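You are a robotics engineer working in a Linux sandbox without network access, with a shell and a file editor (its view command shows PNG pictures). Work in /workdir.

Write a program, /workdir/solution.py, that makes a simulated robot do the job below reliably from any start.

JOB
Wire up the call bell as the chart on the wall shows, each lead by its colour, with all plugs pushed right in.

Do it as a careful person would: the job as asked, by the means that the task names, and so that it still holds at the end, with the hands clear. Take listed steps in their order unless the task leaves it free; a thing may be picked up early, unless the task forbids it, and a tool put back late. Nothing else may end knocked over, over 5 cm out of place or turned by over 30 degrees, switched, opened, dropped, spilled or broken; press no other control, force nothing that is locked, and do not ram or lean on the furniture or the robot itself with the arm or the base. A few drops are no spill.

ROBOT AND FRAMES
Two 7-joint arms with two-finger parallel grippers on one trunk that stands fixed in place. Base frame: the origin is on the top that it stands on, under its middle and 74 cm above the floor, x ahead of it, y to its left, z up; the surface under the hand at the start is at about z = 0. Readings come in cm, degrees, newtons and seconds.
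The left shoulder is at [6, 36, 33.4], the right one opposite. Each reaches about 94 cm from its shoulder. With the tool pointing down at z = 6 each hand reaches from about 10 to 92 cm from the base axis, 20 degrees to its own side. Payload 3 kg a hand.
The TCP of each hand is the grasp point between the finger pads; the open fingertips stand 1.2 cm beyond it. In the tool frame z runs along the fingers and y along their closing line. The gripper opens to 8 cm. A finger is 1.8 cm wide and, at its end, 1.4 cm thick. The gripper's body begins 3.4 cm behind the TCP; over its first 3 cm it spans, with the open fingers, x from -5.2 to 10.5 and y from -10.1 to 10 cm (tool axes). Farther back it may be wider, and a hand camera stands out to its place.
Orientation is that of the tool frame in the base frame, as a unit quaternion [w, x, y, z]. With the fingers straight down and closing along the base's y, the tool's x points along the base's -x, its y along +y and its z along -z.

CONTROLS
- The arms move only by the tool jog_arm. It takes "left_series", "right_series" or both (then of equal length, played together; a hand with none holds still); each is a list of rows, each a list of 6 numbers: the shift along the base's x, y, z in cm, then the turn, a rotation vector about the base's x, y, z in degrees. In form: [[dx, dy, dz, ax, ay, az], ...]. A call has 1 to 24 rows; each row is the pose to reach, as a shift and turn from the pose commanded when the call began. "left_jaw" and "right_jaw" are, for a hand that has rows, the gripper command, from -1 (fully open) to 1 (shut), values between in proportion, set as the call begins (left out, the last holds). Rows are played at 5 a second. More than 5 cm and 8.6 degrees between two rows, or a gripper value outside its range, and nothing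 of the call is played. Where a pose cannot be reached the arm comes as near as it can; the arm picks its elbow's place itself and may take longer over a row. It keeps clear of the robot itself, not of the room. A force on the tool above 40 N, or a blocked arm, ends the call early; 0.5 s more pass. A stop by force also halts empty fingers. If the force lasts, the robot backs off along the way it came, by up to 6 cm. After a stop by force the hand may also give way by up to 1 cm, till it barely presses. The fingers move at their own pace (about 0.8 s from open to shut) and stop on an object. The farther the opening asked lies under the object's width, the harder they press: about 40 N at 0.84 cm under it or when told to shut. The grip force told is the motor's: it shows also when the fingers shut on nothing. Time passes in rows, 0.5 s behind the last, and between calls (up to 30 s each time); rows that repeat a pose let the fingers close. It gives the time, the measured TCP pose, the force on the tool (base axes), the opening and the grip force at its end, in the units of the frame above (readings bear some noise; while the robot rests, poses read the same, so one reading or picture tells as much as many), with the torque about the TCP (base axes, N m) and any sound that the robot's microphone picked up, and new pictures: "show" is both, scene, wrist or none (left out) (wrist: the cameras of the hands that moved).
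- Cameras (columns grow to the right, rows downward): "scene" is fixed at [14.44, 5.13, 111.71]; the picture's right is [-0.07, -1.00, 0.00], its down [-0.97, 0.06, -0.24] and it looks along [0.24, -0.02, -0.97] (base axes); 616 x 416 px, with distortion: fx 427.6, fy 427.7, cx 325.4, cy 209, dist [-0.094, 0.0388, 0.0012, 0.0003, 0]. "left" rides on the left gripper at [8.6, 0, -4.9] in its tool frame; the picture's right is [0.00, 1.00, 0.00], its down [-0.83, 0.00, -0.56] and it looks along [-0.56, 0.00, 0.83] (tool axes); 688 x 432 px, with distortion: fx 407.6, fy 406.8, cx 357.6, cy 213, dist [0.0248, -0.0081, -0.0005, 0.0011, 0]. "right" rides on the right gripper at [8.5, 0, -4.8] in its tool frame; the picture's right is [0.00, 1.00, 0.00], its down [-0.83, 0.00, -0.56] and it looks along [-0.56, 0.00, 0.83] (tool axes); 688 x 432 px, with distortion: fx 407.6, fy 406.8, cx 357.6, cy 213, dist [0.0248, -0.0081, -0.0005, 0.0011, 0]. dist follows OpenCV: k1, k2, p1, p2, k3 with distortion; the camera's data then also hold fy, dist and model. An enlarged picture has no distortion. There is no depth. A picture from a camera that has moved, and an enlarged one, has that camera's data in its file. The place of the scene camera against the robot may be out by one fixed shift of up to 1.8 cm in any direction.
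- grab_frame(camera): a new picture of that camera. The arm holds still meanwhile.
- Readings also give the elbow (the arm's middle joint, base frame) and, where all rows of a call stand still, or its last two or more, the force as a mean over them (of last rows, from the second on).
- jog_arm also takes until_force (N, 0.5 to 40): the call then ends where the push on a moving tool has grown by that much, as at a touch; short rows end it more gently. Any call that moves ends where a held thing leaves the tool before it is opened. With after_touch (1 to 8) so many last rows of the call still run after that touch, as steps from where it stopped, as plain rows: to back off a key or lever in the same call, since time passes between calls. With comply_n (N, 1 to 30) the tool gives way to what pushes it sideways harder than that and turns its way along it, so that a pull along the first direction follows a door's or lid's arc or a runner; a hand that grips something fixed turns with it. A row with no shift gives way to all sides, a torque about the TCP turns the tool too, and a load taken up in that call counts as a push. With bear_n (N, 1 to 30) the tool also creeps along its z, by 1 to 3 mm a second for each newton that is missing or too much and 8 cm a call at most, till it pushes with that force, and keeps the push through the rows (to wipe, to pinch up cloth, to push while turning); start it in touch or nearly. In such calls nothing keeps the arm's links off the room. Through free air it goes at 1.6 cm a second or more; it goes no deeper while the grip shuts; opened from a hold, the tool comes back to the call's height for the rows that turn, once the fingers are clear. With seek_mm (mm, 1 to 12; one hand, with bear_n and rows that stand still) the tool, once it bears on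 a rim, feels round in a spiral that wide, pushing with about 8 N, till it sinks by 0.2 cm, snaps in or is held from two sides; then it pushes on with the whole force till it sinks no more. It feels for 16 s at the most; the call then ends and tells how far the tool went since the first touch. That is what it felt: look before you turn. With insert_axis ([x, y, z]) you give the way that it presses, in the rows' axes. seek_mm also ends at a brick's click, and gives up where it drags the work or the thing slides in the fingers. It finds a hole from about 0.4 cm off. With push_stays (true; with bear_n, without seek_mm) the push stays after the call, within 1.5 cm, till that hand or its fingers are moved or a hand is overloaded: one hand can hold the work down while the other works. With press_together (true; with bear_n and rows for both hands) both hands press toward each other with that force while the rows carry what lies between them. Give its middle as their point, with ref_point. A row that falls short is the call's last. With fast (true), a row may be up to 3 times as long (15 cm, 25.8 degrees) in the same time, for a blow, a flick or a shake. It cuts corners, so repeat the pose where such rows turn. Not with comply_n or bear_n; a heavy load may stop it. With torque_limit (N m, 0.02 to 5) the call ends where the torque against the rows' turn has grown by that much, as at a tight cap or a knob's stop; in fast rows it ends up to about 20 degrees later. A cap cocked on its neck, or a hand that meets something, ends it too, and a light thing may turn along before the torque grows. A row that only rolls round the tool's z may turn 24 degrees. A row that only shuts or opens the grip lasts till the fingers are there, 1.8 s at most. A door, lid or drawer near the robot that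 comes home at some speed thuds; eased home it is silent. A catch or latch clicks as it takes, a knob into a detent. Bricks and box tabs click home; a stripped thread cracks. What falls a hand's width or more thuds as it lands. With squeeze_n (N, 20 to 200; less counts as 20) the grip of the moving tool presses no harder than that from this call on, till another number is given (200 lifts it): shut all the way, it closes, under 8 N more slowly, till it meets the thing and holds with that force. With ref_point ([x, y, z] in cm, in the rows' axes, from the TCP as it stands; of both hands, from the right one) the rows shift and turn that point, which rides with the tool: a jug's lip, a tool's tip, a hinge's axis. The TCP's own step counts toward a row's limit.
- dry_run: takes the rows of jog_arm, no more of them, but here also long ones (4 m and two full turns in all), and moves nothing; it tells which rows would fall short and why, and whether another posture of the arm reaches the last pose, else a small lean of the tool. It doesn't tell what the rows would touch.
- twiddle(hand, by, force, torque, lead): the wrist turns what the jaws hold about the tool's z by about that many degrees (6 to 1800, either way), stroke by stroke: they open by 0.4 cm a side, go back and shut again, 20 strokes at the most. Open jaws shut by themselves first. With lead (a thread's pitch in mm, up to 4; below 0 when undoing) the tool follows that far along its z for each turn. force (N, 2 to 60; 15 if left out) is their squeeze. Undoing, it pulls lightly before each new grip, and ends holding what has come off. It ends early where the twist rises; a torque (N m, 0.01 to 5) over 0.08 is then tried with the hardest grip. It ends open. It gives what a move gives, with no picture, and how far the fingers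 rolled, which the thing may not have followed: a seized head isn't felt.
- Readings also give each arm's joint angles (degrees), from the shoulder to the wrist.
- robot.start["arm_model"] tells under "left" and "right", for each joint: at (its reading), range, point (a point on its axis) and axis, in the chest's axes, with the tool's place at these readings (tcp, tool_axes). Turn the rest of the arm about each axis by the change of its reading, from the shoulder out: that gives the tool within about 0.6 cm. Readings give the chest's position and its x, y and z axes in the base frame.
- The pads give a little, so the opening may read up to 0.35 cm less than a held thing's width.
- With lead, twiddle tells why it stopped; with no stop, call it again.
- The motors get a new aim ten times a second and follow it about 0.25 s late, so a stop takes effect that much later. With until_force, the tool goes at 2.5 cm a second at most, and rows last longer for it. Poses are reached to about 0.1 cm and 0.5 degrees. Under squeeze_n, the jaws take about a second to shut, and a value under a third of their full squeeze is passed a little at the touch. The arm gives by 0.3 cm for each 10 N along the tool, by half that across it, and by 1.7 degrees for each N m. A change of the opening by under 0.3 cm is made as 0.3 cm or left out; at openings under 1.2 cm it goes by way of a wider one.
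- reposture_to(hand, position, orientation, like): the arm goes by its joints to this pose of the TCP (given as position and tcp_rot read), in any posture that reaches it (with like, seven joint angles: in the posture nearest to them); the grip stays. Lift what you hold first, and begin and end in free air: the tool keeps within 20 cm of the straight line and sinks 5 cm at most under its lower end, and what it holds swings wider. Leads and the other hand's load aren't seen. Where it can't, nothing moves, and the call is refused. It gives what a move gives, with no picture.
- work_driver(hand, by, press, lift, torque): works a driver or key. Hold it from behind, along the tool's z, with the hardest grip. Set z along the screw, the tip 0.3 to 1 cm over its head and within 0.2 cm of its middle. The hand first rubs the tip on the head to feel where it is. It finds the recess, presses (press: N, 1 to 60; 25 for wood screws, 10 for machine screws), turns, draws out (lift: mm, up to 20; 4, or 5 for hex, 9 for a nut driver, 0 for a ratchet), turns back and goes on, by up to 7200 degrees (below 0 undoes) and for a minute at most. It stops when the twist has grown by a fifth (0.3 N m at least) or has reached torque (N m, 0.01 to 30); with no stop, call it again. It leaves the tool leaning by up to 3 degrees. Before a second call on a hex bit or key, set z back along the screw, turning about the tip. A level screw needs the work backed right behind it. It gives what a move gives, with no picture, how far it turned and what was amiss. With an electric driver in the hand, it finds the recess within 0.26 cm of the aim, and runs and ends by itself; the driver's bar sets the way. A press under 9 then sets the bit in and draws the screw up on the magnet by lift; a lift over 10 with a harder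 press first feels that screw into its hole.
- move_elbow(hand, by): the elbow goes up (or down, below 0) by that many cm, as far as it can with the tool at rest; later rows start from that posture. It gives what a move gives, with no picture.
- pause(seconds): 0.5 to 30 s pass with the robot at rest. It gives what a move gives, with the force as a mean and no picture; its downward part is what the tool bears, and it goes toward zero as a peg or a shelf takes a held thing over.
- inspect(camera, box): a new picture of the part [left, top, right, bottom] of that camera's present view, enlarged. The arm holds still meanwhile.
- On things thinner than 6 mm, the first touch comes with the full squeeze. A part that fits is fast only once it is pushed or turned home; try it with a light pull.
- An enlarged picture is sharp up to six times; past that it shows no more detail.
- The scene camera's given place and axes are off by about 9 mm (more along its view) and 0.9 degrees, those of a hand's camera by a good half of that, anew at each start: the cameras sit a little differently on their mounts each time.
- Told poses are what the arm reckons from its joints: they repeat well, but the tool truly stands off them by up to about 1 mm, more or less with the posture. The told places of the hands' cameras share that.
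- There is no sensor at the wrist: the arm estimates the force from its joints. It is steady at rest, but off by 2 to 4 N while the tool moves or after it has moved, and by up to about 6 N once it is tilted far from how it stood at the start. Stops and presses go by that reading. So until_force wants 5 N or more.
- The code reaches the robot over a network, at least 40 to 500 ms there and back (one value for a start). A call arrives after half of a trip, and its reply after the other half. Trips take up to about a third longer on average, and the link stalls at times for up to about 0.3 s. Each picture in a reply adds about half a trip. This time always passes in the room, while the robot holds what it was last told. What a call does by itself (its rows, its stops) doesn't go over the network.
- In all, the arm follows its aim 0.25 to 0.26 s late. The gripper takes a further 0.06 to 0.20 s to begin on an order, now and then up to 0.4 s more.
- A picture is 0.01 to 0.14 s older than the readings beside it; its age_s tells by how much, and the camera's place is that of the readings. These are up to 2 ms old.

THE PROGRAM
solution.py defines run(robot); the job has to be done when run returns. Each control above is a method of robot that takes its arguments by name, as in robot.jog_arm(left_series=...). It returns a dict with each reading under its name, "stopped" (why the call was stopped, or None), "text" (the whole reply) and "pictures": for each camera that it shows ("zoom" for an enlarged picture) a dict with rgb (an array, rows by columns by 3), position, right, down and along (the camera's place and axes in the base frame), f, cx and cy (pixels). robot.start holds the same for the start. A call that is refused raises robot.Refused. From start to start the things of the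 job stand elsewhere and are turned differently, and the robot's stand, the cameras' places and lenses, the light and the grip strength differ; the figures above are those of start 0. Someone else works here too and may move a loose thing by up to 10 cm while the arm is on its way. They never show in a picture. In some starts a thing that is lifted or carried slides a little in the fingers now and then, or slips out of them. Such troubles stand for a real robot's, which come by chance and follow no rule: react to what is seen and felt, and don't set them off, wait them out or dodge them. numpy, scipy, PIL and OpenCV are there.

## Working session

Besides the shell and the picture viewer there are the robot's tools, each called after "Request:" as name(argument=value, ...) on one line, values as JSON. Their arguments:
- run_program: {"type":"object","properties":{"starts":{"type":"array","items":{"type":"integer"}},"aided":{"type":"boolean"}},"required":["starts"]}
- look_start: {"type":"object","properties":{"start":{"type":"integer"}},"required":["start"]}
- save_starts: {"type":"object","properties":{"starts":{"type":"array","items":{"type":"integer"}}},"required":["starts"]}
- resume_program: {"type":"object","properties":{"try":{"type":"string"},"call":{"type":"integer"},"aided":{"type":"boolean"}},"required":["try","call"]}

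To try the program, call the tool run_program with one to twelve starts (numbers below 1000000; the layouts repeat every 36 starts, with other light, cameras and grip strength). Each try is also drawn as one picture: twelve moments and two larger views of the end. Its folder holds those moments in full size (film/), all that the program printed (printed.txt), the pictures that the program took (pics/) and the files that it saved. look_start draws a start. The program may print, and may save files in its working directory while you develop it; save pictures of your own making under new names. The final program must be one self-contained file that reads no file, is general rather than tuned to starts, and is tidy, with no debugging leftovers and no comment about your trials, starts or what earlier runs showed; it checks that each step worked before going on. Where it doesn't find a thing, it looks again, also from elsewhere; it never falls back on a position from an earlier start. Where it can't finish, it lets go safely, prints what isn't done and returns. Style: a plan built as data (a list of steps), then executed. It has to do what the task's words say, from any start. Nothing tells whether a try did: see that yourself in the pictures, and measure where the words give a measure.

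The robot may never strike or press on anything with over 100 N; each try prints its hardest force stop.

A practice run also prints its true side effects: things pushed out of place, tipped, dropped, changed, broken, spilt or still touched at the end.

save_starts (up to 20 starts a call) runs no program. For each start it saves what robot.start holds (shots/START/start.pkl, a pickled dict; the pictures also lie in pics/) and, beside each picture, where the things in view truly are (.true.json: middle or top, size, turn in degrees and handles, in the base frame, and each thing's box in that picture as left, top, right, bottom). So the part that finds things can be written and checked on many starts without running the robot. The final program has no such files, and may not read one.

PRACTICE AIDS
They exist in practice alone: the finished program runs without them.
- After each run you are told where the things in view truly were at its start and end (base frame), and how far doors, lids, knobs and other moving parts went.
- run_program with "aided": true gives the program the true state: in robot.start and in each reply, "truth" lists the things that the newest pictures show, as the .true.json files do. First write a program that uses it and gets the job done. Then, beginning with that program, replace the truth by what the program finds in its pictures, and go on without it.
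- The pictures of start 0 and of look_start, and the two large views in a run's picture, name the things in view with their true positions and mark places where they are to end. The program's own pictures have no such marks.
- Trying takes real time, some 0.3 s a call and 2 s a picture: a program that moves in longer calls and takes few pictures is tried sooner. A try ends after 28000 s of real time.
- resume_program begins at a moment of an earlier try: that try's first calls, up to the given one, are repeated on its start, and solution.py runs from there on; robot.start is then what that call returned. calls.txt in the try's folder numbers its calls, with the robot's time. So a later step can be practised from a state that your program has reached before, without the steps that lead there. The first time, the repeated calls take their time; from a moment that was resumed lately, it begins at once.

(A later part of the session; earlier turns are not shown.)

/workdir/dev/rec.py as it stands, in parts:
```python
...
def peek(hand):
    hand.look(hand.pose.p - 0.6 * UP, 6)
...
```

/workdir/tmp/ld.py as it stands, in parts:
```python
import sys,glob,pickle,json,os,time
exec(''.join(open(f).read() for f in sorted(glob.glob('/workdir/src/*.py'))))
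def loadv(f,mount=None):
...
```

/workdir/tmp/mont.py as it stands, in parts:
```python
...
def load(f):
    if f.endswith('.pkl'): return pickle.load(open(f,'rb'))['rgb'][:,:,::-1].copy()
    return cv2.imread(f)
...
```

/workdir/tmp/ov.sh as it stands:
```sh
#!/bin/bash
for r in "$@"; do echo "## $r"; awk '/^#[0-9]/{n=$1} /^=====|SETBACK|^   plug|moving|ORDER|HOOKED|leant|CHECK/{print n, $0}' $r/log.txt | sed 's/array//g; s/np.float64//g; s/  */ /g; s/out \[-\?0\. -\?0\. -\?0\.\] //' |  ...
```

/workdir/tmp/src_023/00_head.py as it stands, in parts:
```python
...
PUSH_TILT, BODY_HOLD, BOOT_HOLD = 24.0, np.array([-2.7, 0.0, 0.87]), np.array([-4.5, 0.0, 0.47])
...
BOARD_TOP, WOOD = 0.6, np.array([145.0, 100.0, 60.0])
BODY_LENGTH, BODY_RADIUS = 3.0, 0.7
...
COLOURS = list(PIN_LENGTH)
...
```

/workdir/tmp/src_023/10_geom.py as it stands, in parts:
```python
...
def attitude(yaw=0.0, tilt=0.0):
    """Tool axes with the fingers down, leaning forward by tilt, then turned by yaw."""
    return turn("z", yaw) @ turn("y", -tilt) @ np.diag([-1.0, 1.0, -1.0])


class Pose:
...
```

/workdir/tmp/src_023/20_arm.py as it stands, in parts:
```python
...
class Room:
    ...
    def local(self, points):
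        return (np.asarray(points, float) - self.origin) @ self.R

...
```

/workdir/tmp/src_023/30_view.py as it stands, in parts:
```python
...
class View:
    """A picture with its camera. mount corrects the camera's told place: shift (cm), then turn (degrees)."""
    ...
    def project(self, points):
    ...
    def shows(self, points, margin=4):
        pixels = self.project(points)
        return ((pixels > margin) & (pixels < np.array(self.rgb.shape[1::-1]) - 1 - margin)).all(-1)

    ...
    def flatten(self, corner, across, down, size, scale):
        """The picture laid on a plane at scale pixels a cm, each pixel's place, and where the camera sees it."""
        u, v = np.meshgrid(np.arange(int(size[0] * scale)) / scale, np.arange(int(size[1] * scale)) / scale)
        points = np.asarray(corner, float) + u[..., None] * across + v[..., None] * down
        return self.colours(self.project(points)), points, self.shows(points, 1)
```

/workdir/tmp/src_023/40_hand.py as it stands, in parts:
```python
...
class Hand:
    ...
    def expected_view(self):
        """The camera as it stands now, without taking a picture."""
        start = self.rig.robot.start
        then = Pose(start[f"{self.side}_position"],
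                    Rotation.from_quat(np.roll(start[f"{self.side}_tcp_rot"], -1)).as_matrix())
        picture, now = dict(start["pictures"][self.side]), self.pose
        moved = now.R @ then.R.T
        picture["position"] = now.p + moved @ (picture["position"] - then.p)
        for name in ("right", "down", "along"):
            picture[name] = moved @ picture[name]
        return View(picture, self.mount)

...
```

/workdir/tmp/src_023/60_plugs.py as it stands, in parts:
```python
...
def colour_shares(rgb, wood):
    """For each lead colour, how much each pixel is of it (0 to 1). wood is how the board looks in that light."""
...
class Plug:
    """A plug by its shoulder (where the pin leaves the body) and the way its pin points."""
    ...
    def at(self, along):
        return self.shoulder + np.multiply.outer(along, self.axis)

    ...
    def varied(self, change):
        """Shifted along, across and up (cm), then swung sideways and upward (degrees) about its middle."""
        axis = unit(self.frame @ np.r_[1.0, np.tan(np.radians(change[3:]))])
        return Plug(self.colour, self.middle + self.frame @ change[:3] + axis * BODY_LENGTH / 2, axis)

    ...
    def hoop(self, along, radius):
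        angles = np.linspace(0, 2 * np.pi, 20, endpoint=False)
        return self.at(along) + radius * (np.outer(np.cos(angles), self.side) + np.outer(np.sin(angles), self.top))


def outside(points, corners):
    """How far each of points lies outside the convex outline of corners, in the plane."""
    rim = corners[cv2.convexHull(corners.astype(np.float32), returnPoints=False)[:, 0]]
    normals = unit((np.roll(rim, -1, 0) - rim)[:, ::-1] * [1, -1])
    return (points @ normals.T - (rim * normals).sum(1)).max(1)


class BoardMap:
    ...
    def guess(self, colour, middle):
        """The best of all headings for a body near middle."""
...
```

View /workdir/runs/023_start111/film.png

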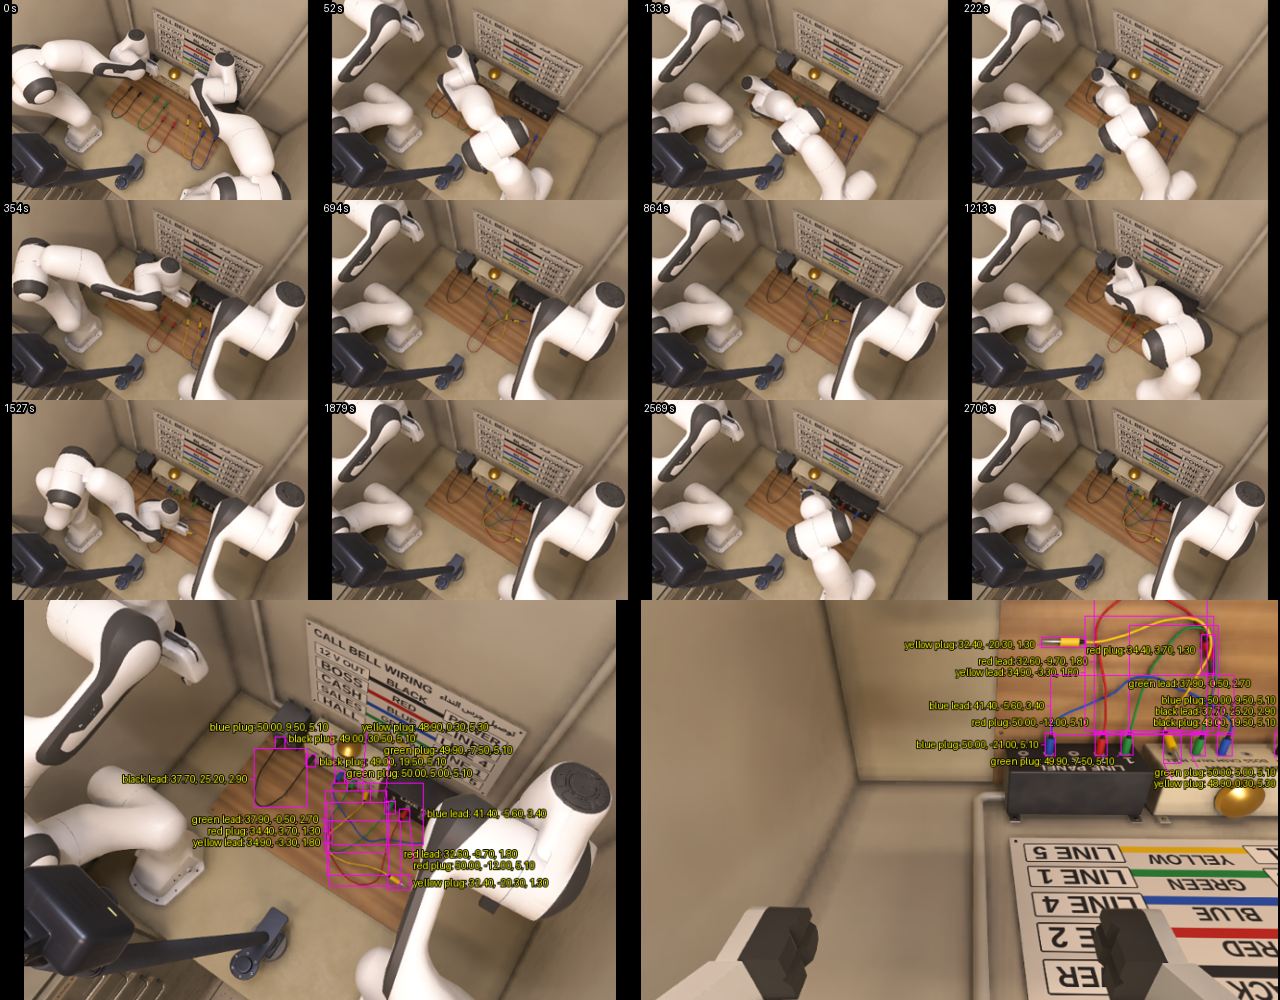

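```bash
cd /workdir && tmp/ov.sh runs/023_start111 | head -75
```

```text
## runs/023_start111
 ===== find the sockets
#37 ===== read the chart
#48 ORDER ('black', 'green', 'blue', 'yellow', 'red')
#48 ===== wire the black lead
#62 plug black [39.3 30.1 1.3] -2 to 31 push 0.0 ('right', -0.0) cable 20 [(([39. , 23.3, 1.3]), -43, (0.0))]
#94 plug black [40.2 21.3 1.3] -27 to 20 push 0.0 ('right', -0.0) cable 20 []
#122 ORDER ('green', 'blue', 'yellow', 'red')
#122 ===== wire the green lead
#136 plug green [41.6 6.6 1.3] -2 to -7 push 0.0 ('left', 0.0) cable 20 [(([41.9, 13.3, 1.3]), 31, (0.0))]
#171 plug green [42.1 13.9 1.3] 40 to 5 push 0.0 ('right', -0.0) cable 20 []
#197 ORDER ('blue', 'yellow', 'red')
#197 ===== wire the blue lead
#209 plug blue [ 38.7 -19.9 1.3] 4 to -21 push 2.5 ('left', 0.0) cable 20 [(([ 40.2, -26.8, 1.3]), -38, (0.0))]
#239 plug blue [ 42.9 -29.1 1.3] -7 to 10 push 0.0 ('left', -0.0) cable 20 []
#267 ORDER ('red', 'yellow')
#267 ===== wire the red lead
#297 SETBACK Setback('the red plugs were not found again') 
#297 ===== wire the red lead
#327 SETBACK Setback('the red plugs were not found again') 
#327 ===== wire the red lead
#357 SETBACK Setback('the red plugs were not found again') 
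#367 ORDER ('yellow',)
#367 ===== wire the yellow lead
#379 plug yellow [42. -6.8 1.3] 22 to 1 push 124.6 ('left', -0.0) out [-4.2 -1.7 0. ] cable 20 [(([ 42.3, -14.4, 1.1]), -26, (62.9))]
#379 moving lever 3 skew 0 crowd 0.0 awk 2.4 snag 0.0 [42. -6.8 1.3] -> [36.1 -8.7 1.3] 6 trouble 0.0 yellow cost 8.9
#402 plug yellow [ 38.5 -10.7 1.3] 4 to 1 push 0.0 ('left', -0.0) out [-2.3 -0.2 0. ] cable 20 [(([ 42.1, -14.3, 1.3]), -26, (100.1))]
#402 moving lever 17 skew 0 crowd 2.8 awk 6.5 snag 0.0 [ 42.1 -14.3 1.3] -> [ 38.2 -15.2 1.3] -28 trouble 0.0 yellow cost 32.1
#425 plug yellow [ 39.8 -13.3 1.5] -79 to 1 push 44.4 None cable 20 [(([ 35.4, -13.8, 1.3]), -57, (0.0))]
#425 moving lever 10 skew -28 crowd 0.1 awk 9.2 snag 2.8 [ 39.8 -13.3 1.5] -> [ 29.8 -13.3 1.7] -79 trouble 12.1 TUG yellow cost 30.5
#448 plug yellow [34.9 -9.3 1.3] -49 to 1 push 12.5 ('right', -0.0) cable 20 [(([ 34.2, -11.9, 1.3]), -64, (15.8))]
#448 moving lever 0 skew 0 crowd 1.6 awk 0.8 snag 1.2 [34.9 -9.3 1.3] -> [41.4 0.8 1.3] -2 trouble 0.0 yellow cost 9.8
#475 plug yellow [40.4 0.6 3.2] -8 to 1 push 5.1 ('left', -0.0) cable 20 []
#503 CHECK yellow 1 0.63 0.86 0.08 18 True
#516 CHECK yellow 1 0.63 0.88 0.07 18 True
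#516 SETBACK Setback('the fingers did not get their hold') 
#516 ===== wire the yellow lead
#529 CHECK yellow 1 0.63 0.87 0.08 17 True
#529 SETBACK Setback('the fingers did not get their hold') 
#529 ===== wire the yellow lead
#542 CHECK yellow 1 0.63 0.86 0.08 18 True
#542 SETBACK Setback('the fingers did not get their hold') 
#542 ===== check all plugs
#545 CHECK black 31 0.88 0.03 -0.11 0 True
#545 CHECK black 20 0.79 0.02 -0.06 0 True
#545 CHECK red 14 0.0 -0.01 -0.03 0 False
#548 CHECK blue 10 0.93 0.05 -0.1 1 True
#548 CHECK green 5 0.94 0.04 -0.09 0 True
#548 CHECK yellow 1 0.61 -0.18 0.09 8 True
#548 CHECK green -7 0.93 0.17 -0.09 -1 True
#554 CHECK red -12 0.0 0.0 0.04 0 False
#554 CHECK blue -21 0.91 0.02 0.02 0 True
#554 CHECK yellow -25 0.0 0.04 0.04 0 False
#564 ORDER ('red', 'yellow')
#564 ===== wire the red lead
#576 plug red [34.4 -3.8 1.3] 4 to -12 push 69.5 ('left', 0.0) out [-4.9 -0.4 0. ] cable 20 [(([34.4, 2.9, 1.3]), 63, (101.9))]
#576 moving lever 3 skew 0 crowd 0.0 awk 2.3 snag 0.0 [34.4 -3.8 1.3] -> [29.9 -7. 1.3] -4 trouble 0.0 red cost 10.9
#599 plug red [29.9 -6.4 1.3] 2 to -12 push 66.2 ('left', 0.0) cable 20 [(([34.5, 2.8, 1.3]), 63, (140.6))]
#599 moving lever 0 skew 0 crowd 0.4 awk 1.5 snag 0.0 [29.9 -6.4 1.3] -> [ 38.8 -11.2 1.3] -8 trouble 0.0 red cost 6.8
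#623 plug red [ 38.6 -10.8 1.7] -7 to -12 push 0.0 ('left', 0.0) cable 20 []
#675 SETBACK Setback('the red plugs were not found again') 
#675 ===== wire the red lead
#717 SETBACK Setback('the red plugs were not found again') 
#717 ===== wire the red lead
#759 SETBACK Setback('the red plugs were not found again') 
#767 ORDER ('yellow',)
#767 ===== wire the yellow lead
#783 CHECK yellow 1 0.66 1.04 -0.07 13 True
#783 SETBACK Setback('the fingers did not get their hold') 
#783 ===== wire the yellow lead
#796 CHECK yellow 1 0.65 1.05 -0.07 13 True
#796 SETBACK Setback('the fingers did not get their hold') 
#796 ===== wire the yellow lead
#809 CHECK yellow 1 0.65 1.09 -0.08 12 True
#809 SETBACK Setback('the fingers did not get their hold') 
```

```bash
cd /workdir && cat tmp/sl.sh tmp/tops.sh tmp/vm.py tmp/cv.py; tmp/sl.sh 023_start111 475 517 | cut -c1-230; ls runs/023_start111 | awk '/^v0(2[6-9]|4[7-9]|5[01]|6[3-7])/' | tr '\n' ' '
```

```text
#!/bin/bash
awk -v a=$2 -v b=$3 '/^#[0-9]/{n=substr($1,2)+0} n>=a&&n<=b' runs/$1/log.txt | sed "s/jog_arm //; s/reposture_to/REP/; s/(left hand)//; s/(right hand)//; s/'until_force'/uf/; s/stopped in row/STOP/; s/: the force on the tool changed.*//; s/; the commanded.*//; s/_jaw//; s/ t=[0-9.]*//; s/ g=[0-9.]*//; s/, /,/g; s/np.float64//g; s/array//g" | cut -c1-170
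#!/bin/bash
# usage: tops.sh run call... : the top view of each study
r=$1; shift; fs=""
for n in "$@"; do f=$(ls runs/$r/v*_study.pkl | awk -v n=$n '{k=substr($0,index($0,"/v")+2,4)+0; if(k<=n) a[++i]=$0} END{print a[i-3]}'); fs="$fs $f"; done
python3 tmp/vm.py tmp/m.png 3 0.66 $fs
import cv2,pickle,numpy as np,sys
def load(f):
    d=pickle.load(open(f,'rb')); return cv2.imdecode(d['png'],1)[::-1,::-1,::-1].copy()
out=sys.argv[1]; cols=int(sys.argv[2]); sc=float(sys.argv[3]); ims=[]
for f in sys.argv[4:]:
    im=cv2.resize(load(f),(int(688*sc),int(432*sc)),interpolation=cv2.INTER_AREA)
    cv2.putText(im,f.split('/')[-2].split('_')[-1][5:]+' '+f.split('/')[-1][:-4],(5,int(432*sc)-6),0,0.45,(255,0,255),1)
    ims.append(im)
while len(ims)%cols: ims.append(np.zeros_like(ims[0]))
cv2.imwrite(out,np.vstack([np.hstack(ims[i:i+cols]) for i in range(0,len(ims),cols)]))
exec(open('/workdir/tmp/rp.py').read())
COL={'black':(0,0,0),'red':(255,0,0),'green':(0,160,0),'blue':(0,0,255),'yellow':(220,200,0)}
for a in sys.argv[1:2]:
    k=0
    if a.endswith('+'): a,k=a[:-1],1
    job,spots,views=replay(a); s=spots[k]; m=s.plug.middle; S=14
    top=np.full((432,432,3),255,np.uint8); side=top.copy()
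    P=lambda p:(int(216-(p[1]-m[1])*S),int(216-(p[0]-m[0])*S)); Q=lambda p:(P(p)[0],int(400-p[2]*S*3))
    cl={tuple(p) for p in s.clutter}
    for p,c in zip(s.scene.points,s.scene.colours):
        col=COL[c] if tuple(p) in cl else (255,170,255)
        if p[2]<3.5: cv2.circle(top,P(p),1,col,-1)
        if abs(p[0]-m[0])<3: cv2.circle(side,Q(p),1,col,-1)
    for p in s.cable: cv2.circle(top,P(p),3,(0,200,200),-1); cv2.circle(side,Q(p),3,(0,200,200),-1)
    row2=np.hstack([cv2.resize(v.rgb,(344,216)) for v in views]); row1=np.hstack([top,side]); row1=np.pad(row1,((0,0),(0,row2.shape[1]-row1.shape[1]),(0,0)))
    save('tmp/m.png',np.vstack([row1,row2]))
#475 picture right study
   plug yellow [40.4  0.6  3.2] -8 to 1 push 5.1 ('left',-0.0) out [-0.  0. -0.] cable 20 []
#476 REP right 0 {} -> p=[40.71,6.96,18.7] F=[2.1,-0.1,1.0] o=7.96 q=[19,14,32,126,-11,43,-191] DEV 0 
#477 REP right 0 {} -> p=[27.97,-35.02,59.99] F=[1.4,0.5,1.4] o=7.96 q=[2,-52,0,121,0,111,2] DEV 0 
#478 REP left 0 {} -> p=[33.97,-0.05,32.0] F=[-0.3,0.3,-0.1] o=2.38 q=[44,-15,7,137,2,58,50] DEV 1 
#479 REP left 0 {} -> p=[35.2,1.25,13.45] F=[-1.6,0.6,-2.2] o=2.38 q=[135,30,-68,158,26,-5,39] DEV 1 
#480 left 3 {'left': 0.42500000000000004} -> p=[35.21,1.26,13.44] F=[-1.7,0.6,-2.1] o=2.38 q=[135,30,-68,158,26,-5,40]  
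#481 left 5 {uf: 8.0} -> p=[35.24,1.27,7.46] F=[-1.8,1.7,-0.8] o=2.38 q=[115,34,-48,155,23,-14,44]  
#482 picture left take
   truth yellow plug [40.0,0.5,3.3] 167.0 105  
#483 left 13 {uf: 8.0} -> p=[37.57,0.95,3.67] F=[-2.0,2.0,-0.2] o=2.38 q=[102,40,-38,150,19,-19,47]  
#484 left 3 {'left': 1.0} -> p=[37.57,0.95,3.67] F=[-1.8,2.1,-0.1] o=1.21 q=[102,40,-38,150,19,-19,47]  
#485 left 11 {uf: 10.0} -> p=[44.2,0.64,5.93] F=[-1.5,1.3,-0.7] o=1.21 q=[90,34,-38,141,21,-2,39]  
#486 picture left peek
   truth yellow plug [46.7,0.6,5.2] 178.0 96 INHAND [ 0.3  -0.03  0.14]
#487 left 15 {uf: 8.0} -> p=[44.61,0.73,5.92] F=[-3.2,0.6,-2.6] o=1.21 q=[90,34,-37,140,21,-2,38]  STOP 4 
#488 left 2 {'bear_n': 14,'seek_mm': 5,'insert_axis': [0.9999999434420057,0.000336327199817468,0.0]} -> p=[45.54,0.4,5.45] F=[-6.9,-1.3,-1.4] o=1.25 q=[88,35,-36,138,21,-
      ['the left tool went since the first touch: [0.92,-0.26,-0.48]']
#489 left 17 {uf: 38.0,'comply_n': 3} -> p=[48.51,0.73,5.68] F=[-7.2,-0.6,-0.7] o=1.29 q=[83,36,-35,135,20,-2,36]  
#490 left 3 {} -> p=[48.48,0.8,5.67] F=[-1.5,1.0,-1.9] o=1.29 q=[83,36,-35,136,20,-2,36]  
#491 left 7 {uf: 38.0,'comply_n': 3} -> p=[48.71,0.9,5.79] F=[-2.9,1.5,-0.9] o=1.29 q=[83,37,-35,136,20,-3,36]  
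#492 left 3 {} -> p=[48.7,0.89,5.81] F=[-1.6,1.2,-0.6] o=1.29 q=[83,37,-35,136,20,-3,36]  
#493 left 3 {'left': 0.4} -> p=[48.7,0.89,5.8] F=[-1.4,1.3,-0.6] o=2.38 q=[83,37,-35,136,20,-3,36]  
#494 left 4 {uf: 10.0} -> p=[46.75,1.01,9.73] F=[-0.6,0.5,-0.3] o=2.38 q=[94,31,-45,140,20,1,37]  
#495 left 4 {uf: 10.0} -> p=[46.72,0.95,13.95] F=[-1.7,1.5,-1.1] o=2.38 q=[105,27,-56,142,17,6,38]  
#496 left 4 {uf: 10.0} -> p=[46.72,0.98,17.45] F=[-1.7,0.5,-1.9] o=2.38 q=[114,25,-67,142,14,11,39]  
#497 left 4 {uf: 10.0} -> p=[46.73,0.99,20.94] F=[-1.4,1.8,-2.2] o=2.38 q=[125,23,-79,142,12,16,39]  
#498 REP left 0 {} -> p=[33.98,-0.02,32.02] F=[0.1,1.3,-1.1] o=2.38 q=[45,-15,7,137,2,58,50] DEV 0 
#499 REP left 0 {} -> p=[27.95,34.99,60.05] F=[-1.0,0.5,-1.4] o=2.38 q=[3,-52,0,121,0,111,2] DEV 0 
#500 REP right 0 {} -> p=[40.69,-5.37,18.73] F=[0.2,0.2,1.3] o=7.96 q=[64,-1,-23,144,-1,37,-68] DEV 5 
#501 REP right 0 {} -> p=[42.52,0.66,20.26] F=[1.8,-0.7,2.3] o=7.96 q=[79,3,-33,139,-18,29,-119] DEV 7 
#502 right 3 {'right': -1.0} -> p=[42.53,0.64,20.27] F=[2.0,-0.7,2.3] o=7.96 q=[79,3,-33,139,-18,29,-119]  
#503 picture right check
   CHECK yellow 1 0.63 0.86 0.08 18 True
#504 REP right 0 {} -> p=[43.36,0.63,15.69] F=[-1.3,-0.4,1.0] o=7.96 q=[91,13,-46,142,-33,15,78] DEV 1 
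#505 right 3 {'right': 0.42500000000000004} -> p=[43.36,0.63,15.69] F=[-1.3,-0.4,1.1] o=2.3 q=[91,13,-46,142,-33,15,78]  
#506 right 5 {uf: 8.0} -> p=[43.3,0.67,9.63] F=[1.1,0.7,1.8] o=2.3 q=[86,24,-41,141,-29,6,79]  
#507 right 13 {uf: 8.0} -> p=[45.14,0.65,5.57] F=[0.0,1.5,4.0] o=2.3 q=[80,32,-36,137,-27,1,78]  
#508 right 3 {'right': 1.0} -> p=[45.14,0.65,5.57] F=[0.0,1.4,4.0] o=0.0 q=[80,32,-36,137,-27,1,78]  
#509 right 3 {'right': 0.4} -> p=[45.14,0.65,5.57] F=[0.0,1.4,4.1] o=2.42 q=[80,32,-36,137,-27,1,78]  
#510 right 4 {uf: 10.0} -> p=[43.3,0.61,9.65] F=[0.6,0.4,1.4] o=2.42 q=[87,24,-41,141,-29,5,78]  
#511 right 4 {uf: 10.0} -> p=[43.31,0.59,13.93] F=[0.7,0.3,1.8] o=2.42 q=[90,16,-45,142,-31,12,78]  
#512 right 4 {uf: 10.0} -> p=[43.32,0.57,17.46] F=[0.1,2.1,2.3] o=2.42 q=[92,9,-47,142,-35,18,78]  
#513 right 4 {uf: 10.0} -> p=[43.34,0.61,20.98] F=[0.2,0.0,3.1] o=2.42 q=[93,3,-48,141,-38,25,78]  
#514 REP right 0 {} -> p=[42.54,0.64,20.3] F=[-0.4,1.7,2.8] o=2.42 q=[76,3,-30,139,-17,30,-119] DEV 10 
#515 right 3 {'right': -1.0} -> p=[42.54,0.63,20.28] F=[-0.4,1.7,2.7] o=8.0 q=[76,3,-30,139,-17,30,-119]  
#516 picture right check
   CHECK yellow 1 0.63 0.88 0.07 18 True
SETBACK Setback('the fingers did not get their hold') 
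===== wire the yellow lead
#517 REP right 0 {} -> p=[43.27,0.64,15.72] F=[0.3,1.7,4.2] o=8.0 q=[91,13,-46,142,-33,15,78] DEV 1 
v0262_r_scan_board.pkl v0267_l_scan_board.pkl v0272_r_scan_board.pkl v0277_l_study.pkl v0282_r_scan_board.pkl v0287_l_study.pkl v0292_r_scan_board.pkl v0297_l_study.pkl v0472_r_study.pkl v0475_r_study.pkl v0482_l_take.pkl v0486_l_peek.pkl v0503_r_check.pkl v0516_r_check.pkl v0631_l_peek.pkl v0647_r_study.pkl v0650_r_scan_board.pkl v0655_l_scan_board.pkl v0661_r_study.pkl v0664_r_scan_board.pkl v0669_l_scan_board.pkl v0675_r_study.pkl v0678_r_scan_board.pkl 
```

```bash
cd /workdir && d=runs/023_start111; python3 tmp/vm.py tmp/m.png 3 0.66 $d/v0262* $d/v0267* $d/v0277* $d/v0482* $d/v0486* $d/v0503* $d/v0647* $d/v0650* $d/v0655*; grep -n "seek_mm" -A2 runs/023_*/log.txt | grep -v "^--" | sed 's/runs.023_//; s/jog_arm//; s/{.*}//' | cut -c1-150 | grep -v "#[0-9]* t=.*#" | grep -E "seek|went|tool" | head -30
```

```text
start110/log.txt-144-      ['the right tool went since the first touch: [3.11, 0.02, 0.26]', 'heard: snap']
start110/log.txt-629-      ['the left tool went since the first touch: [0.15, -0.31, 0.5]']
start111/log.txt-543-      ['the left tool went since the first touch: [0.92, -0.26, -0.48]']
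start31/log.txt-209-      ['the left tool went since the first touch: [0.24, 0.27, 0.51]']
```

View /workdir/tmp/m.png

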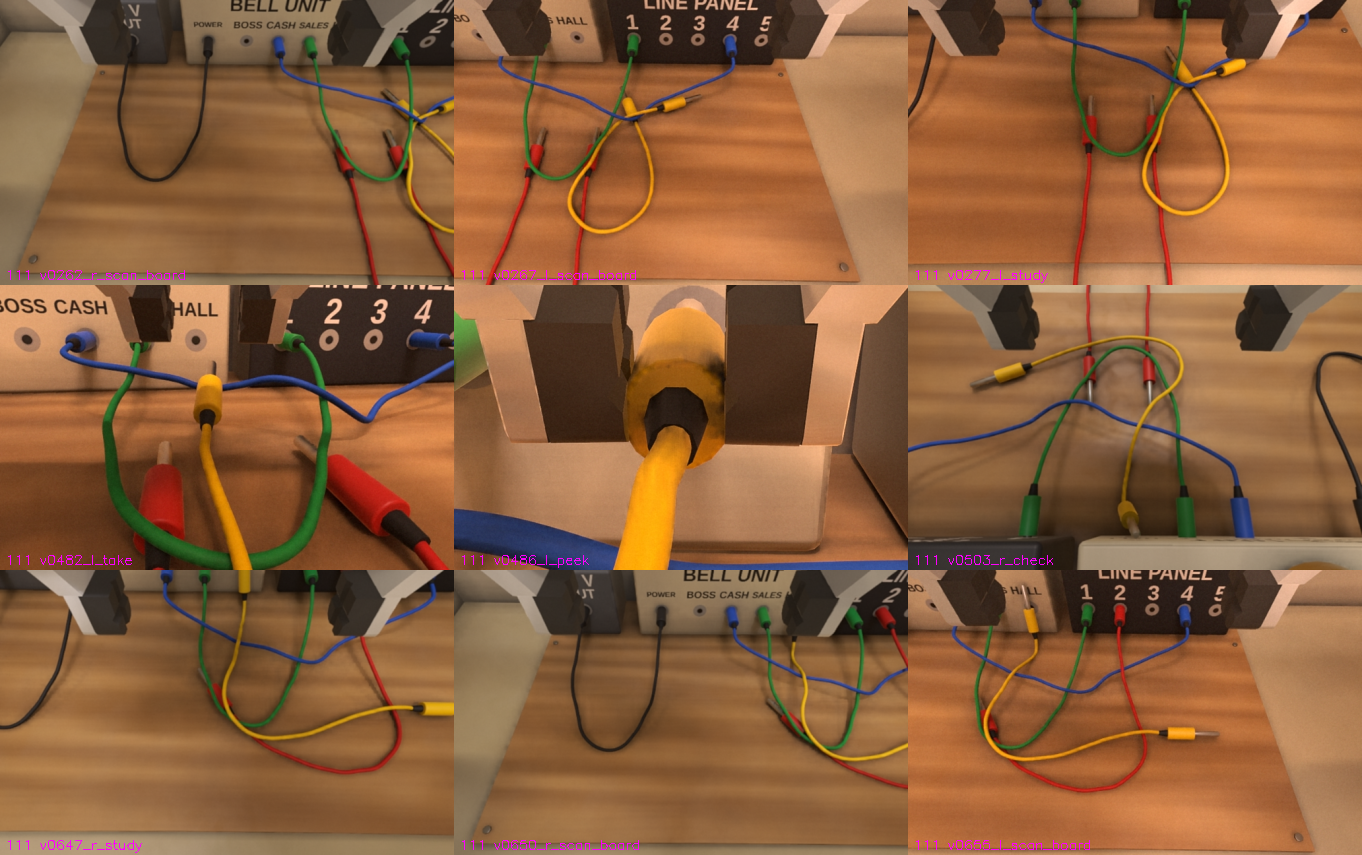

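```bash
cd /workdir && tmp/sl.sh 023_start110 549 571 | cut -c1-150 | head -28; echo; tmp/ov.sh runs/023_start31 | sed -n 4,40p; grep -h INHAND runs/023_*/log.txt runs/020_*/log.txt | python3 -c "
import sys,re,numpy as np
R=[]
for l in sys.stdin:
    m=re.search(r'\] (\S+) (\S+) INHAND \[(.*)\]',l); R.append([float(m[1]),float(m[2])]+list(map(float,m[3].split())))
R=np.array(R); print(len(R)); 
print(np.percentile(R[:,1:],[0,2,10,50,90,98,100],axis=0).round(2))
print(R[(np.abs(R[:,1]-90)>3)|(np.abs(R[:,4])>0.2)|(np.abs(R[:,2])>0.35)])"
```

```text
#549 picture left study
   plug yellow [ 34.8 -14.3   1.3] -56 to -25 push 0.0 ('left',0.0) out [-0.  0. -0.] cable 22 []
#550 REP left 0 {} -> p=[32.2,-10.54,12.25] F=[0.5,-2.4,-1.5] o=7.98 q=[31,19,20,136,-73,4,65] DEV 2 
#551 left 3 {'left': 0.42500000000000004} -> p=[32.2,-10.53,12.22] F=[0.5,-2.4,-1.5] o=2.28 q=[31,19,20,136,-73,4,65]  
#552 left 4 {uf: 8.0} -> p=[32.32,-10.54,6.23] F=[0.6,-0.3,-1.1] o=2.28 q=[37,30,14,128,-101,3,91]  
#553 picture left take
   truth yellow plug [34.5,-13.9,1.3] -56.0 90  
#554 left 12 {uf: 8.0} -> p=[33.32,-12.08,2.17] F=[0.9,-1.6,0.2] o=2.28 q=[36,38,15,121,-108,5,96]  
#555 left 3 {'left': 1.0} -> p=[33.31,-12.08,2.17] F=[0.9,-1.8,0.4] o=1.29 q=[36,38,15,121,-108,5,96]  
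#556 left 19 {uf: 10.0} -> p=[44.17,-25.55,5.94] F=[-1.4,-2.3,-1.7] o=1.27 q=[50,49,13,89,-52,40,97]  
#557 picture left peek
   truth yellow plug [46.4,-25.5,5.2] 1.0 98 INHAND [0.03 0.05 0.12]
#558 left 15 {uf: 8.0} -> p=[44.85,-25.57,5.92] F=[-0.9,-2.3,-1.8] o=1.27 q=[50,50,13,88,-51,40,97]  STOP 5 
#559 left 2 {'bear_n': 14,'seek_mm': 5,'insert_axis': [0.999994158953987,0.0034179025597815024,0.0]} -> p=[45.0,-25.86,6.41] F=[-10.6,0.7,-1.7] o=1.27
      ['the left tool went since the first touch: [0.15,-0.31,0.5]']
#560 left 20 {uf: 38.0,'comply_n': 3} -> p=[48.43,-25.86,5.72] F=[-8.9,-0.5,-0.8] o=1.29 q=[49,53,12,82,-49,41,90]  
#561 left 3 {} -> p=[48.41,-25.79,5.75] F=[-3.9,-1.9,-1.0] o=1.29 q=[48,53,12,82,-49,41,90]  
#562 left 7 {uf: 38.0,'comply_n': 3} -> p=[48.84,-25.81,5.87] F=[-6.6,-3.1,-0.1] o=1.29 q=[49,53,12,82,-50,40,90]  
#563 left 3 {} -> p=[48.84,-25.8,5.87] F=[-5.4,-0.5,0.1] o=1.29 q=[49,53,12,82,-50,40,90]  
#564 left 3 {'left': 0.4} -> p=[48.84,-25.79,5.89] F=[-1.5,-0.7,-2.3] o=2.39 q=[49,53,12,82,-50,41,90]  
#565 left 4 {uf: 10.0} -> p=[46.97,-25.76,9.88] F=[-1.4,-1.7,-1.4] o=2.39 q=[49,47,13,87,-48,42,90]  
#566 left 4 {uf: 10.0} -> p=[46.95,-25.69,13.88] F=[-0.9,-0.7,-2.3] o=2.39 q=[48,43,14,88,-46,45,88]  
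#567 left 4 {uf: 10.0} -> p=[46.98,-25.73,17.39] F=[-0.9,-0.7,-3.4] o=2.39 q=[48,40,15,88,-44,48,86]  
#568 left 4 {uf: 10.0} -> p=[46.98,-25.74,20.92] F=[-1.5,-1.0,-1.1] o=2.39 q=[47,37,16,88,-42,50,83]  
#569 REP left 0 {} -> p=[42.56,-25.49,20.16] F=[-0.8,-1.9,-0.2] o=2.39 q=[84,37,-27,92,5,48,-120] DEV 4 
#570 left 3 {'left': -1.0} -> p=[42.57,-25.51,20.26] F=[-1.6,-1.4,-1.3] o=7.98 q=[84,37,-27,92,5,48,-120]  
#571 picture left check
   CHECK yellow -25 0.85 1.36 -0.98 -62 False

#59 ORDER ('red', 'yellow', 'green', 'black', 'blue')
#59 ===== wire the red lead
#71 plug red [38.4 -3.5 1.3] -10 to -12 push 0.0 ('left', 0.0) cable 20 [(([39.6, 3.2, 1.3]), 41, (0.0))]
#106 plug red [40.3 4.5 1.3] 41 to 14 push 0.0 ('right', -0.0) cable 20 []
#132 ORDER ('yellow', 'green', 'black', 'blue')
#132 ===== wire the yellow lead
#144 plug yellow [36.6 -7.9 1.3] 10 to 0 push 0.0 ('left', -0.0) out [-1.4 -0.2 0. ] cable 20 [(([ 37.7, -14.6, 1.3]), -49, (0.0))]
#176 plug yellow [ 38.4 -16.1 1.3] -46 to -26 push 0.0 ('left', 0.0) cable 19 []
#198 CHECK yellow -26 0.87 1.7 -0.44 -54 False
#198 SETBACK Setback('the yellow plug did not stay in') 
#198 ===== wire the yellow lead
#223 plug yellow [ 48.6 -25.8 1.5] -52 to -26 push 0.0 None cable 20 []
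#223 moving lever 4 skew 52 crowd 0.0 awk 6.3 snag 0.2 [ 48.6 -25.8 1.5] -> [ 33.6 -17. 1.3] -111 trouble 0.0 yellow cost 16.1
#246 plug yellow [ 40.3 -14.3 1.4] -36 to -26 push 21.0 ('left', 0.0) cable 18 []
#246 moving lever 2 skew 0 crowd 0.1 awk 3.5 snag 0.0 [ 40.3 -14.3 1.4] -> [ 37.1 -16.1 1.3] -50 trouble 0.0 yellow cost 6.1
#248 SETBACK Setback('the left arm has no room for its next move') 
#252 ===== wire the yellow lead
#264 plug yellow [ 40.3 -14.3 1.4] -36 to -26 push 23.1 ('left', 0.0) cable 20 []
#264 moving lever 0 skew 0 crowd 2.1 awk 3.1 snag 1.4 [ 40.3 -14.3 1.4] -> [ 35.5 -14.7 1.3] -56 trouble 0.0 yellow cost 10.5
#288 plug yellow [ 35.6 -14.4 1.4] -52 to -26 push 0.0 ('left', 0.0) cable 16 []
#316 ORDER ('green', 'black', 'blue')
#316 ===== wire the green lead
#330 plug green [45.8 10. 1.3] 5 to 5 push 38.1 ('right', -0.0) cable 20 [(([45.2, 16.7, 1.3]), 16, (37.0))]
#330 moving lever 9 skew 0 crowd 0.0 awk 4.1 snag 0.0 [45.8 10. 1.3] -> [33.8 8.3 1.3] -1 trouble 0.6 green cost 10.8
#353 plug green [33.9 8.6 1.3] 8 to -8 push 0.0 ('right', 0.0) cable 20 [(([37.5, 14.8, 1.3]), 50, (0.9))]
#385 plug green [37.5 15.3 1.3] 59 to 5 push 24.2 ('right', -0.0) cable 19 []
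#385 moving lever 0 skew 0 crowd 0.0 awk 0.6 snag 0.0 [37.5 15.3 1.3] -> [32.5 14. 1.3] 79 trouble 0.0 green cost 3.5
#409 plug green [32.5 13.9 1.3] 79 to 5 push 0.0 ('right', -0.0) cable 16 []
#435 ORDER ('black', 'blue')
#435 ===== wire the black lead
#450 plug black [45.4 29. 1.3] 15 to 30 push 0.0 ('right', -0.0) cable 20 [(([47. , 22.4, 1.3]), -8, (0.0))]
#482 plug black [47.4 22. 1.3] 2 to 19 push 0.0 ('right', -0.0) cable 20 []
#510 ORDER ('blue',)
#510 ===== wire the blue lead
#522 plug blue [ 37.4 -20.2 1.3] 20 to -21 push 0.0 ('left', 0.0) out [-2.1 -0.7 0. ] cable 20 [(([ 39.7, -26.5, 1.3]), -40, (0.0))]
#554 plug blue [ 40.9 -30.3 1.3] -27 to 9 push 0.0 ('left', -0.0) cable 20 []
#572 ===== check all plugs
236
[[ 8.7e+01 -2.2e-01 -1.6e-01 -2.2e-01]
 [ 8.8e+01 -1.7e-01 -1.1e-01 -1.0e-01]
 [ 9.0e+01 -1.2e-01 -7.0e-02 -3.0e-02]
 [ 9.0e+01 -2.0e-02  0.0e+00  2.0e-02]
 [ 9.1e+01  9.0e-02  6.0e-02  8.0e-02]
 [ 9.4e+01  1.6e-01  1.1e-01  1.2e-01]
 [ 9.8e+01  3.4e-01  1.7e-01  2.1e-01]]
[[ 2.00e+00  8.80e+01  3.00e-01  8.00e-02 -2.20e-01]
 [ 1.00e+00  9.80e+01  3.00e-02  5.00e-02  1.20e-01]
 [ 1.78e+02  9.60e+01  3.00e-01 -3.00e-02  1.40e-01]
 [ 1.00e+00  9.40e+01 -4.00e-02 -1.00e-02  5.00e-02]
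 [ 1.00e+00  9.70e+01 -2.00e-02  3.00e-02  1.40e-01]
 [ 1.00e+00  9.60e+01  8.00e-02 -9.00e-02  2.10e-01]
 [ 0.00e+00  9.40e+01  3.00e-02  0.00e+00  1.20e-01]]
```

```bash
cd /workdir && cat > tmp/pk.py <<'E'
import glob,re,pickle,cv2,numpy as np
rows=[]
for lg in sorted(glob.glob('runs/02[03]_*/log.txt')+glob.glob('runs/017_*/log.txt')):
    L=open(lg).read().split('\n')
    for i,l in enumerate(L):
        if 'INHAND' in l:
            n=int(L[i-1].split()[0][1:]); m=re.search(r'truth (\w+) plug.*\] (\S+) (\S+) INHAND \[(.*)\]',l)
            f=glob.glob(lg[:-7]+'v%04d_*peek.pkl'%n)
            if f: rows.append((f[0],m[1],float(m[3])-90,[float(x) for x in m[4].split()]))
pickle.dump(rows,open('tmp/peeks.pkl','wb')); print(len(rows))
odd=[r for r in rows if abs(r[2])>2 or max(map(abs,r[3]))>0.25]
for r in odd: print(r)
rng=np.random.default_rng(0)
sel=odd[:9]+[[r for r in rows if r[1]==c][k] for c,ks in (('black',(0,7,14,21,28,35,42)),('red',(0,20)),('green',(0,20)),('blue',(0,20)),('yellow',(0,20))) for k in ks]
ims=[]
for f,c,t,s in sel[:24]:
    d=pickle.load(open(f,'rb')); im=cv2.imdecode(d['png'],1)[::-1,::-1,::-1]; im=cv2.resize(im[:,170:520],(227,280)).copy()
    cv2.putText(im,f"{f.split('/')[1][9:]} {t:.0f} {s[0]} {s[2]}",(3,272),0,0.45,(255,0,255),1); ims.append(im)
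while len(ims)%6: ims.append(ims[0]*0)
cv2.imwrite('tmp/m.png',np.vstack([np.hstack(ims[i:i+6]) for i in range(0,len(ims),6)]))
E
python3 tmp/pk.py
```

```text
354
('runs/017_start38/v0431_r_peek.pkl', 'green', -3.0, [0.01, -0.05, 0.15])
('runs/017_start39/v0153_l_peek.pkl', 'yellow', 3.0, [-0.09, 0.0, 0.04])
('runs/017_start53/v0091_r_peek.pkl', 'red', 3.0, [-0.11, -0.0, 0.11])
('runs/017_start57/v0400_r_peek.pkl', 'black', 3.0, [-0.09, -0.08, 0.12])
('runs/017_start60/v0229_r_peek.pkl', 'green', 3.0, [0.03, 0.03, 0.04])
('runs/017_start65/v0115_r_peek.pkl', 'black', 4.0, [0.07, 0.02, 0.03])
('runs/017_start65/v0344_l_peek.pkl', 'yellow', 5.0, [-0.01, 0.01, 0.09])
('runs/020_start101/v0308_r_peek.pkl', 'red', 0.0, [0.34, -0.03, 0.08])
('runs/020_start18/v0170_r_peek.pkl', 'green', 3.0, [0.04, -0.03, 0.09])
('runs/020_start26/v0159_r_peek.pkl', 'black', -3.0, [0.13, 0.02, -0.04])
('runs/020_start27/v0131_r_peek.pkl', 'black', 6.0, [0.08, -0.09, 0.21])
('runs/020_start66/v0386_l_peek.pkl', 'yellow', -3.0, [-0.08, 0.02, 0.05])
('runs/020_start74/v0112_r_peek.pkl', 'green', -3.0, [0.12, 0.0, 0.07])
('runs/020_start89/v0466_l_peek.pkl', 'yellow', 3.0, [0.02, -0.02, 0.11])
('runs/020_start89/v0583_l_peek.pkl', 'blue', 4.0, [0.03, 0.0, 0.12])
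('runs/023_start110/v0127_r_peek.pkl', 'green', -2.0, [0.3, 0.08, -0.22])
('runs/023_start110/v0557_l_peek.pkl', 'yellow', 8.0, [0.03, 0.05, 0.12])
('runs/023_start111/v0486_l_peek.pkl', 'yellow', 6.0, [0.3, -0.03, 0.14])
('runs/023_start137/v0565_l_peek.pkl', 'blue', 4.0, [-0.04, -0.01, 0.05])
('runs/023_start31/v0152_l_peek.pkl', 'yellow', 3.0, [-0.09, 0.01, 0.09])
('runs/023_start31/v0184_l_peek.pkl', 'yellow', 7.0, [-0.02, 0.03, 0.14])
('runs/023_start31/v0562_l_peek.pkl', 'blue', 3.0, [-0.07, 0.05, 0.1])
('runs/023_start34/v0523_l_peek.pkl', 'blue', 3.0, [0.05, -0.02, 0.02])
```

View /workdir/tmp/m.png

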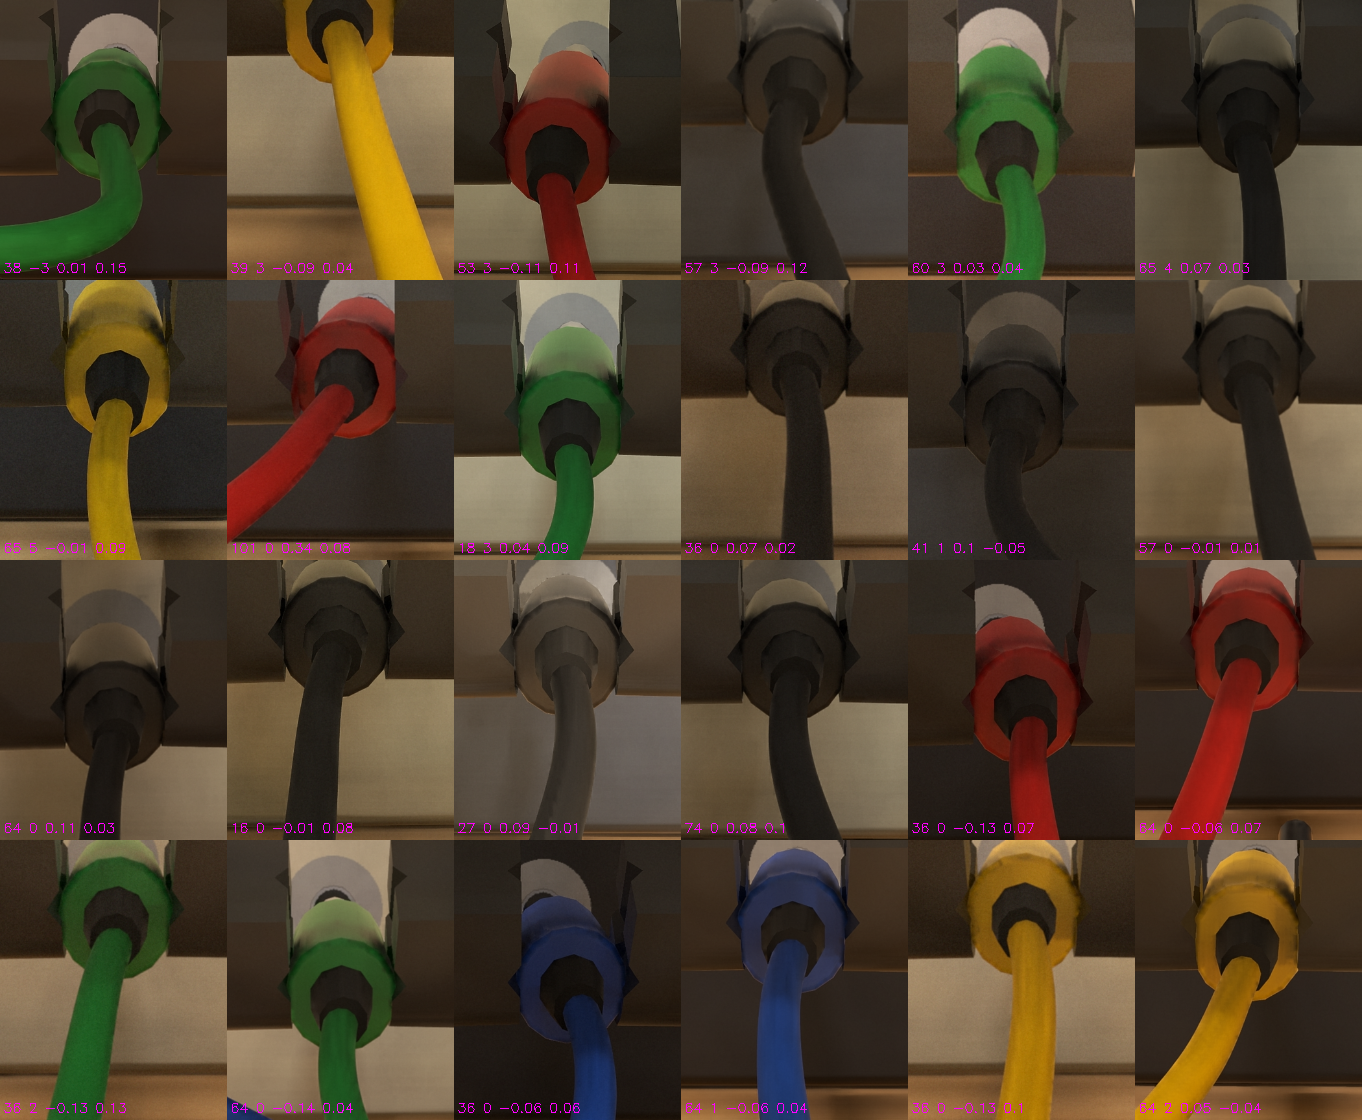

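```bash
cd /workdir && cat tmp/rp.py; cat > tmp/ih.py <<'E'
import glob,pickle,time
exec(''.join(open(f).read() for f in sorted(glob.glob('/workdir/src/*.py'))))
def note(*a): pass
def loadv(f):
    d=pickle.load(open(f,'rb')); d['rgb']=cv2.imdecode(d['png'],1); s=d['state']; h=d['side']
    return View(d,d['mount']),Pose(s[h+'_position'],Rotation.from_quat(np.roll(s[h+'_tcp_rot'],-1)).as_matrix())
def held_plug(view, plug):
    rgb, points, seen = view.flatten(plug.middle + 0.55 * plug.side + 2 * plug.top, -plug.side, -plug.top, (1.1, 4), 25)
    share, pixels = colour_shares(rgb, WOOD)[plug.colour][seen], view.project(points[seen])
    def overlap(guess):
        cover = outside(pixels, view.project(np.vstack([guess.hoop(along, BODY_RADIUS) for along in (0, -BODY_LENGTH)]))) < 0
        return np.minimum(cover, share).sum() / (np.maximum(cover, share).sum() + 1e-6)
    guesses=[plug.varied(np.array([0, 0, lift, 0, pitch])) for lift, pitch in product(np.arange(-0.6, 0.61, 0.05), range(-6, 17, 1))]
    best=max(guesses,key=overlap)
    return best,overlap(best),rgb,colour_shares(rgb, WOOD)[plug.colour],seen
rows=pickle.load(open('tmp/peeks.pkl','rb')); out=[]; ims=[]
for f,c,t,s in rows:
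    if c=='black': continue
    v,hp=loadv(f); M=hp.R@attitude(0,PUSH_TILT).T
    nom=Plug(c,hp.p-M@BODY_HOLD,M[:,0])
    b,fit,rgb,sh,seen=held_plug(v,nom)
    if not v.shows(nom.hoop(0,0.9)).all(): continue
    tip=nom.local(b.at(3))[2]; tt=s[2]+3.5*np.sin(np.radians(t))
    out.append((COLOURS.index(c),fit,tt,tip,t,np.degrees(np.arcsin(b.axis@nom.top)),nom.local(b.shoulder)[2],s[2]+0.5*np.sin(np.radians(t))))
    ims.append((abs(tip-tt),np.hstack([rgb,np.repeat(sh[...,None]*255,3,2)])))
out=np.array(out); np.set_printoptions(precision=2,suppress=True); print(len(out))
for k in range(1,5):
    o=out[out[:,0]==k]; print(COLOURS[k],len(o),'fit',np.percentile(o[:,1],[0,10,50]),'tip err',np.percentile(o[:,3]-o[:,2],[0,10,50,90,100]),'sh',np.percentile(o[:,6]-o[:,7],[0,10,50,90,100]))
print(out[np.abs(out[:,2])>0.33])
ims.sort(key=lambda e:-e[0]); cv2.imwrite('tmp/m.png',cv2.resize(np.hstack([i for _,i in ims[:12]]),None,fx=2,fy=2)[...,::-1])
E
time python3 tmp/ih.py
```

```text
# replay helpers
exec(open('/workdir/tmp/ld.py').read())
import re
def note(*a): print(*a)
class FakeRobot:
    class Refused(Exception): pass
    def __init__(s,n): s.start=pickle.load(open(f'/workdir/shots/{n%36}/start.pkl','rb'))
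PAIRS = [('blue', 9), ('blue', 3), ('yellow', 10), ('yellow', 5), ('red', 7), ('red', 2), ('green', 6), ('green', 4), ('black', 1), ('black', 0)]
YS=[30.5,19.5,14,9.5,5,0.5,-7.5,-12,-16.5,-21,-25.5]
def layout_job(n,job=None):
    job=job or Job(FakeRobot(n)); sh=5 if n%36 in (4,19,25,29) else 0
    job.sockets=[Socket(np.array([50.5,y+sh,5.1])) for y in YS]; job.rig.room=Room((50.5,2.5+sh,0),0,0)
    for c,k in PAIRS: job.sockets[k].colour=c
    job.loose=[Plug(c,s,a) for c,s,a,_ in truth(n)]
    return job
def replay(a):
    r,n=a.split(':'); n=int(n); r=glob.glob(f'/workdir/runs/{r}')[0]
    job=Job(FakeRobot(int(re.findall(r'start(\d+)',r)[0])))
    s=pickle.load(open(f'{r}/s{n:04d}.pk','rb'))
    job.rig.room=Room(*s['room'],0); job.loose=[Plug(*p) for p in s['loose']]
    for d in s['sockets']:
        k=Socket(d['place']); vars(k).update(d); job.sockets.append(k)
    fs=[f for f in sorted(glob.glob(r+'/v*_study.pkl')) if int(os.path.basename(f)[1:5])<=n][-s.get('nb',3):]
    views=[loadv(f) for f in fs]
    boards=[BoardMap(v,job.room) for v in views]
    pl=[Plug(*p) for p,_ in s['spots']]
    scene=Scene(boards,np.mean([p.middle for p in pl],0),[Plug(*p) for p in s['found']],job.solid()); spots=[]
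    for p,(_,k) in zip(pl,s['spots']):
        k=job.sockets[k]; other=next(e for e in job.ends(p.colour) if e is not k)
        spots.append(Spot(scene,p,k,other if spots or other.filled else None,None if other.filled else max([l for l in job.loose if l.colour==p.colour],key=lambda l:np.linalg.norm(l.middle-p.middle))))
    return job,spots,viewsTraceback (most recent call last):
  File "/workdir/tmp/ih.py", line 19, in <module>
    v,hp=loadv(f); M=hp.R@attitude(0,PUSH_TILT).T
         ~~~~~^^^
  File "/workdir/tmp/ih.py", line 6, in loadv
    return View(d,d['mount']),Pose(s[h+'_position'],Rotation.from_quat(np.roll(s[h+'_tcp_rot'],-1)).as_matrix())
                                   ~^^^^^^^^^^^^^^^
KeyError: 'left_position'

real	0m1.601s
user	0m1.396s
sys	0m0.204s
```

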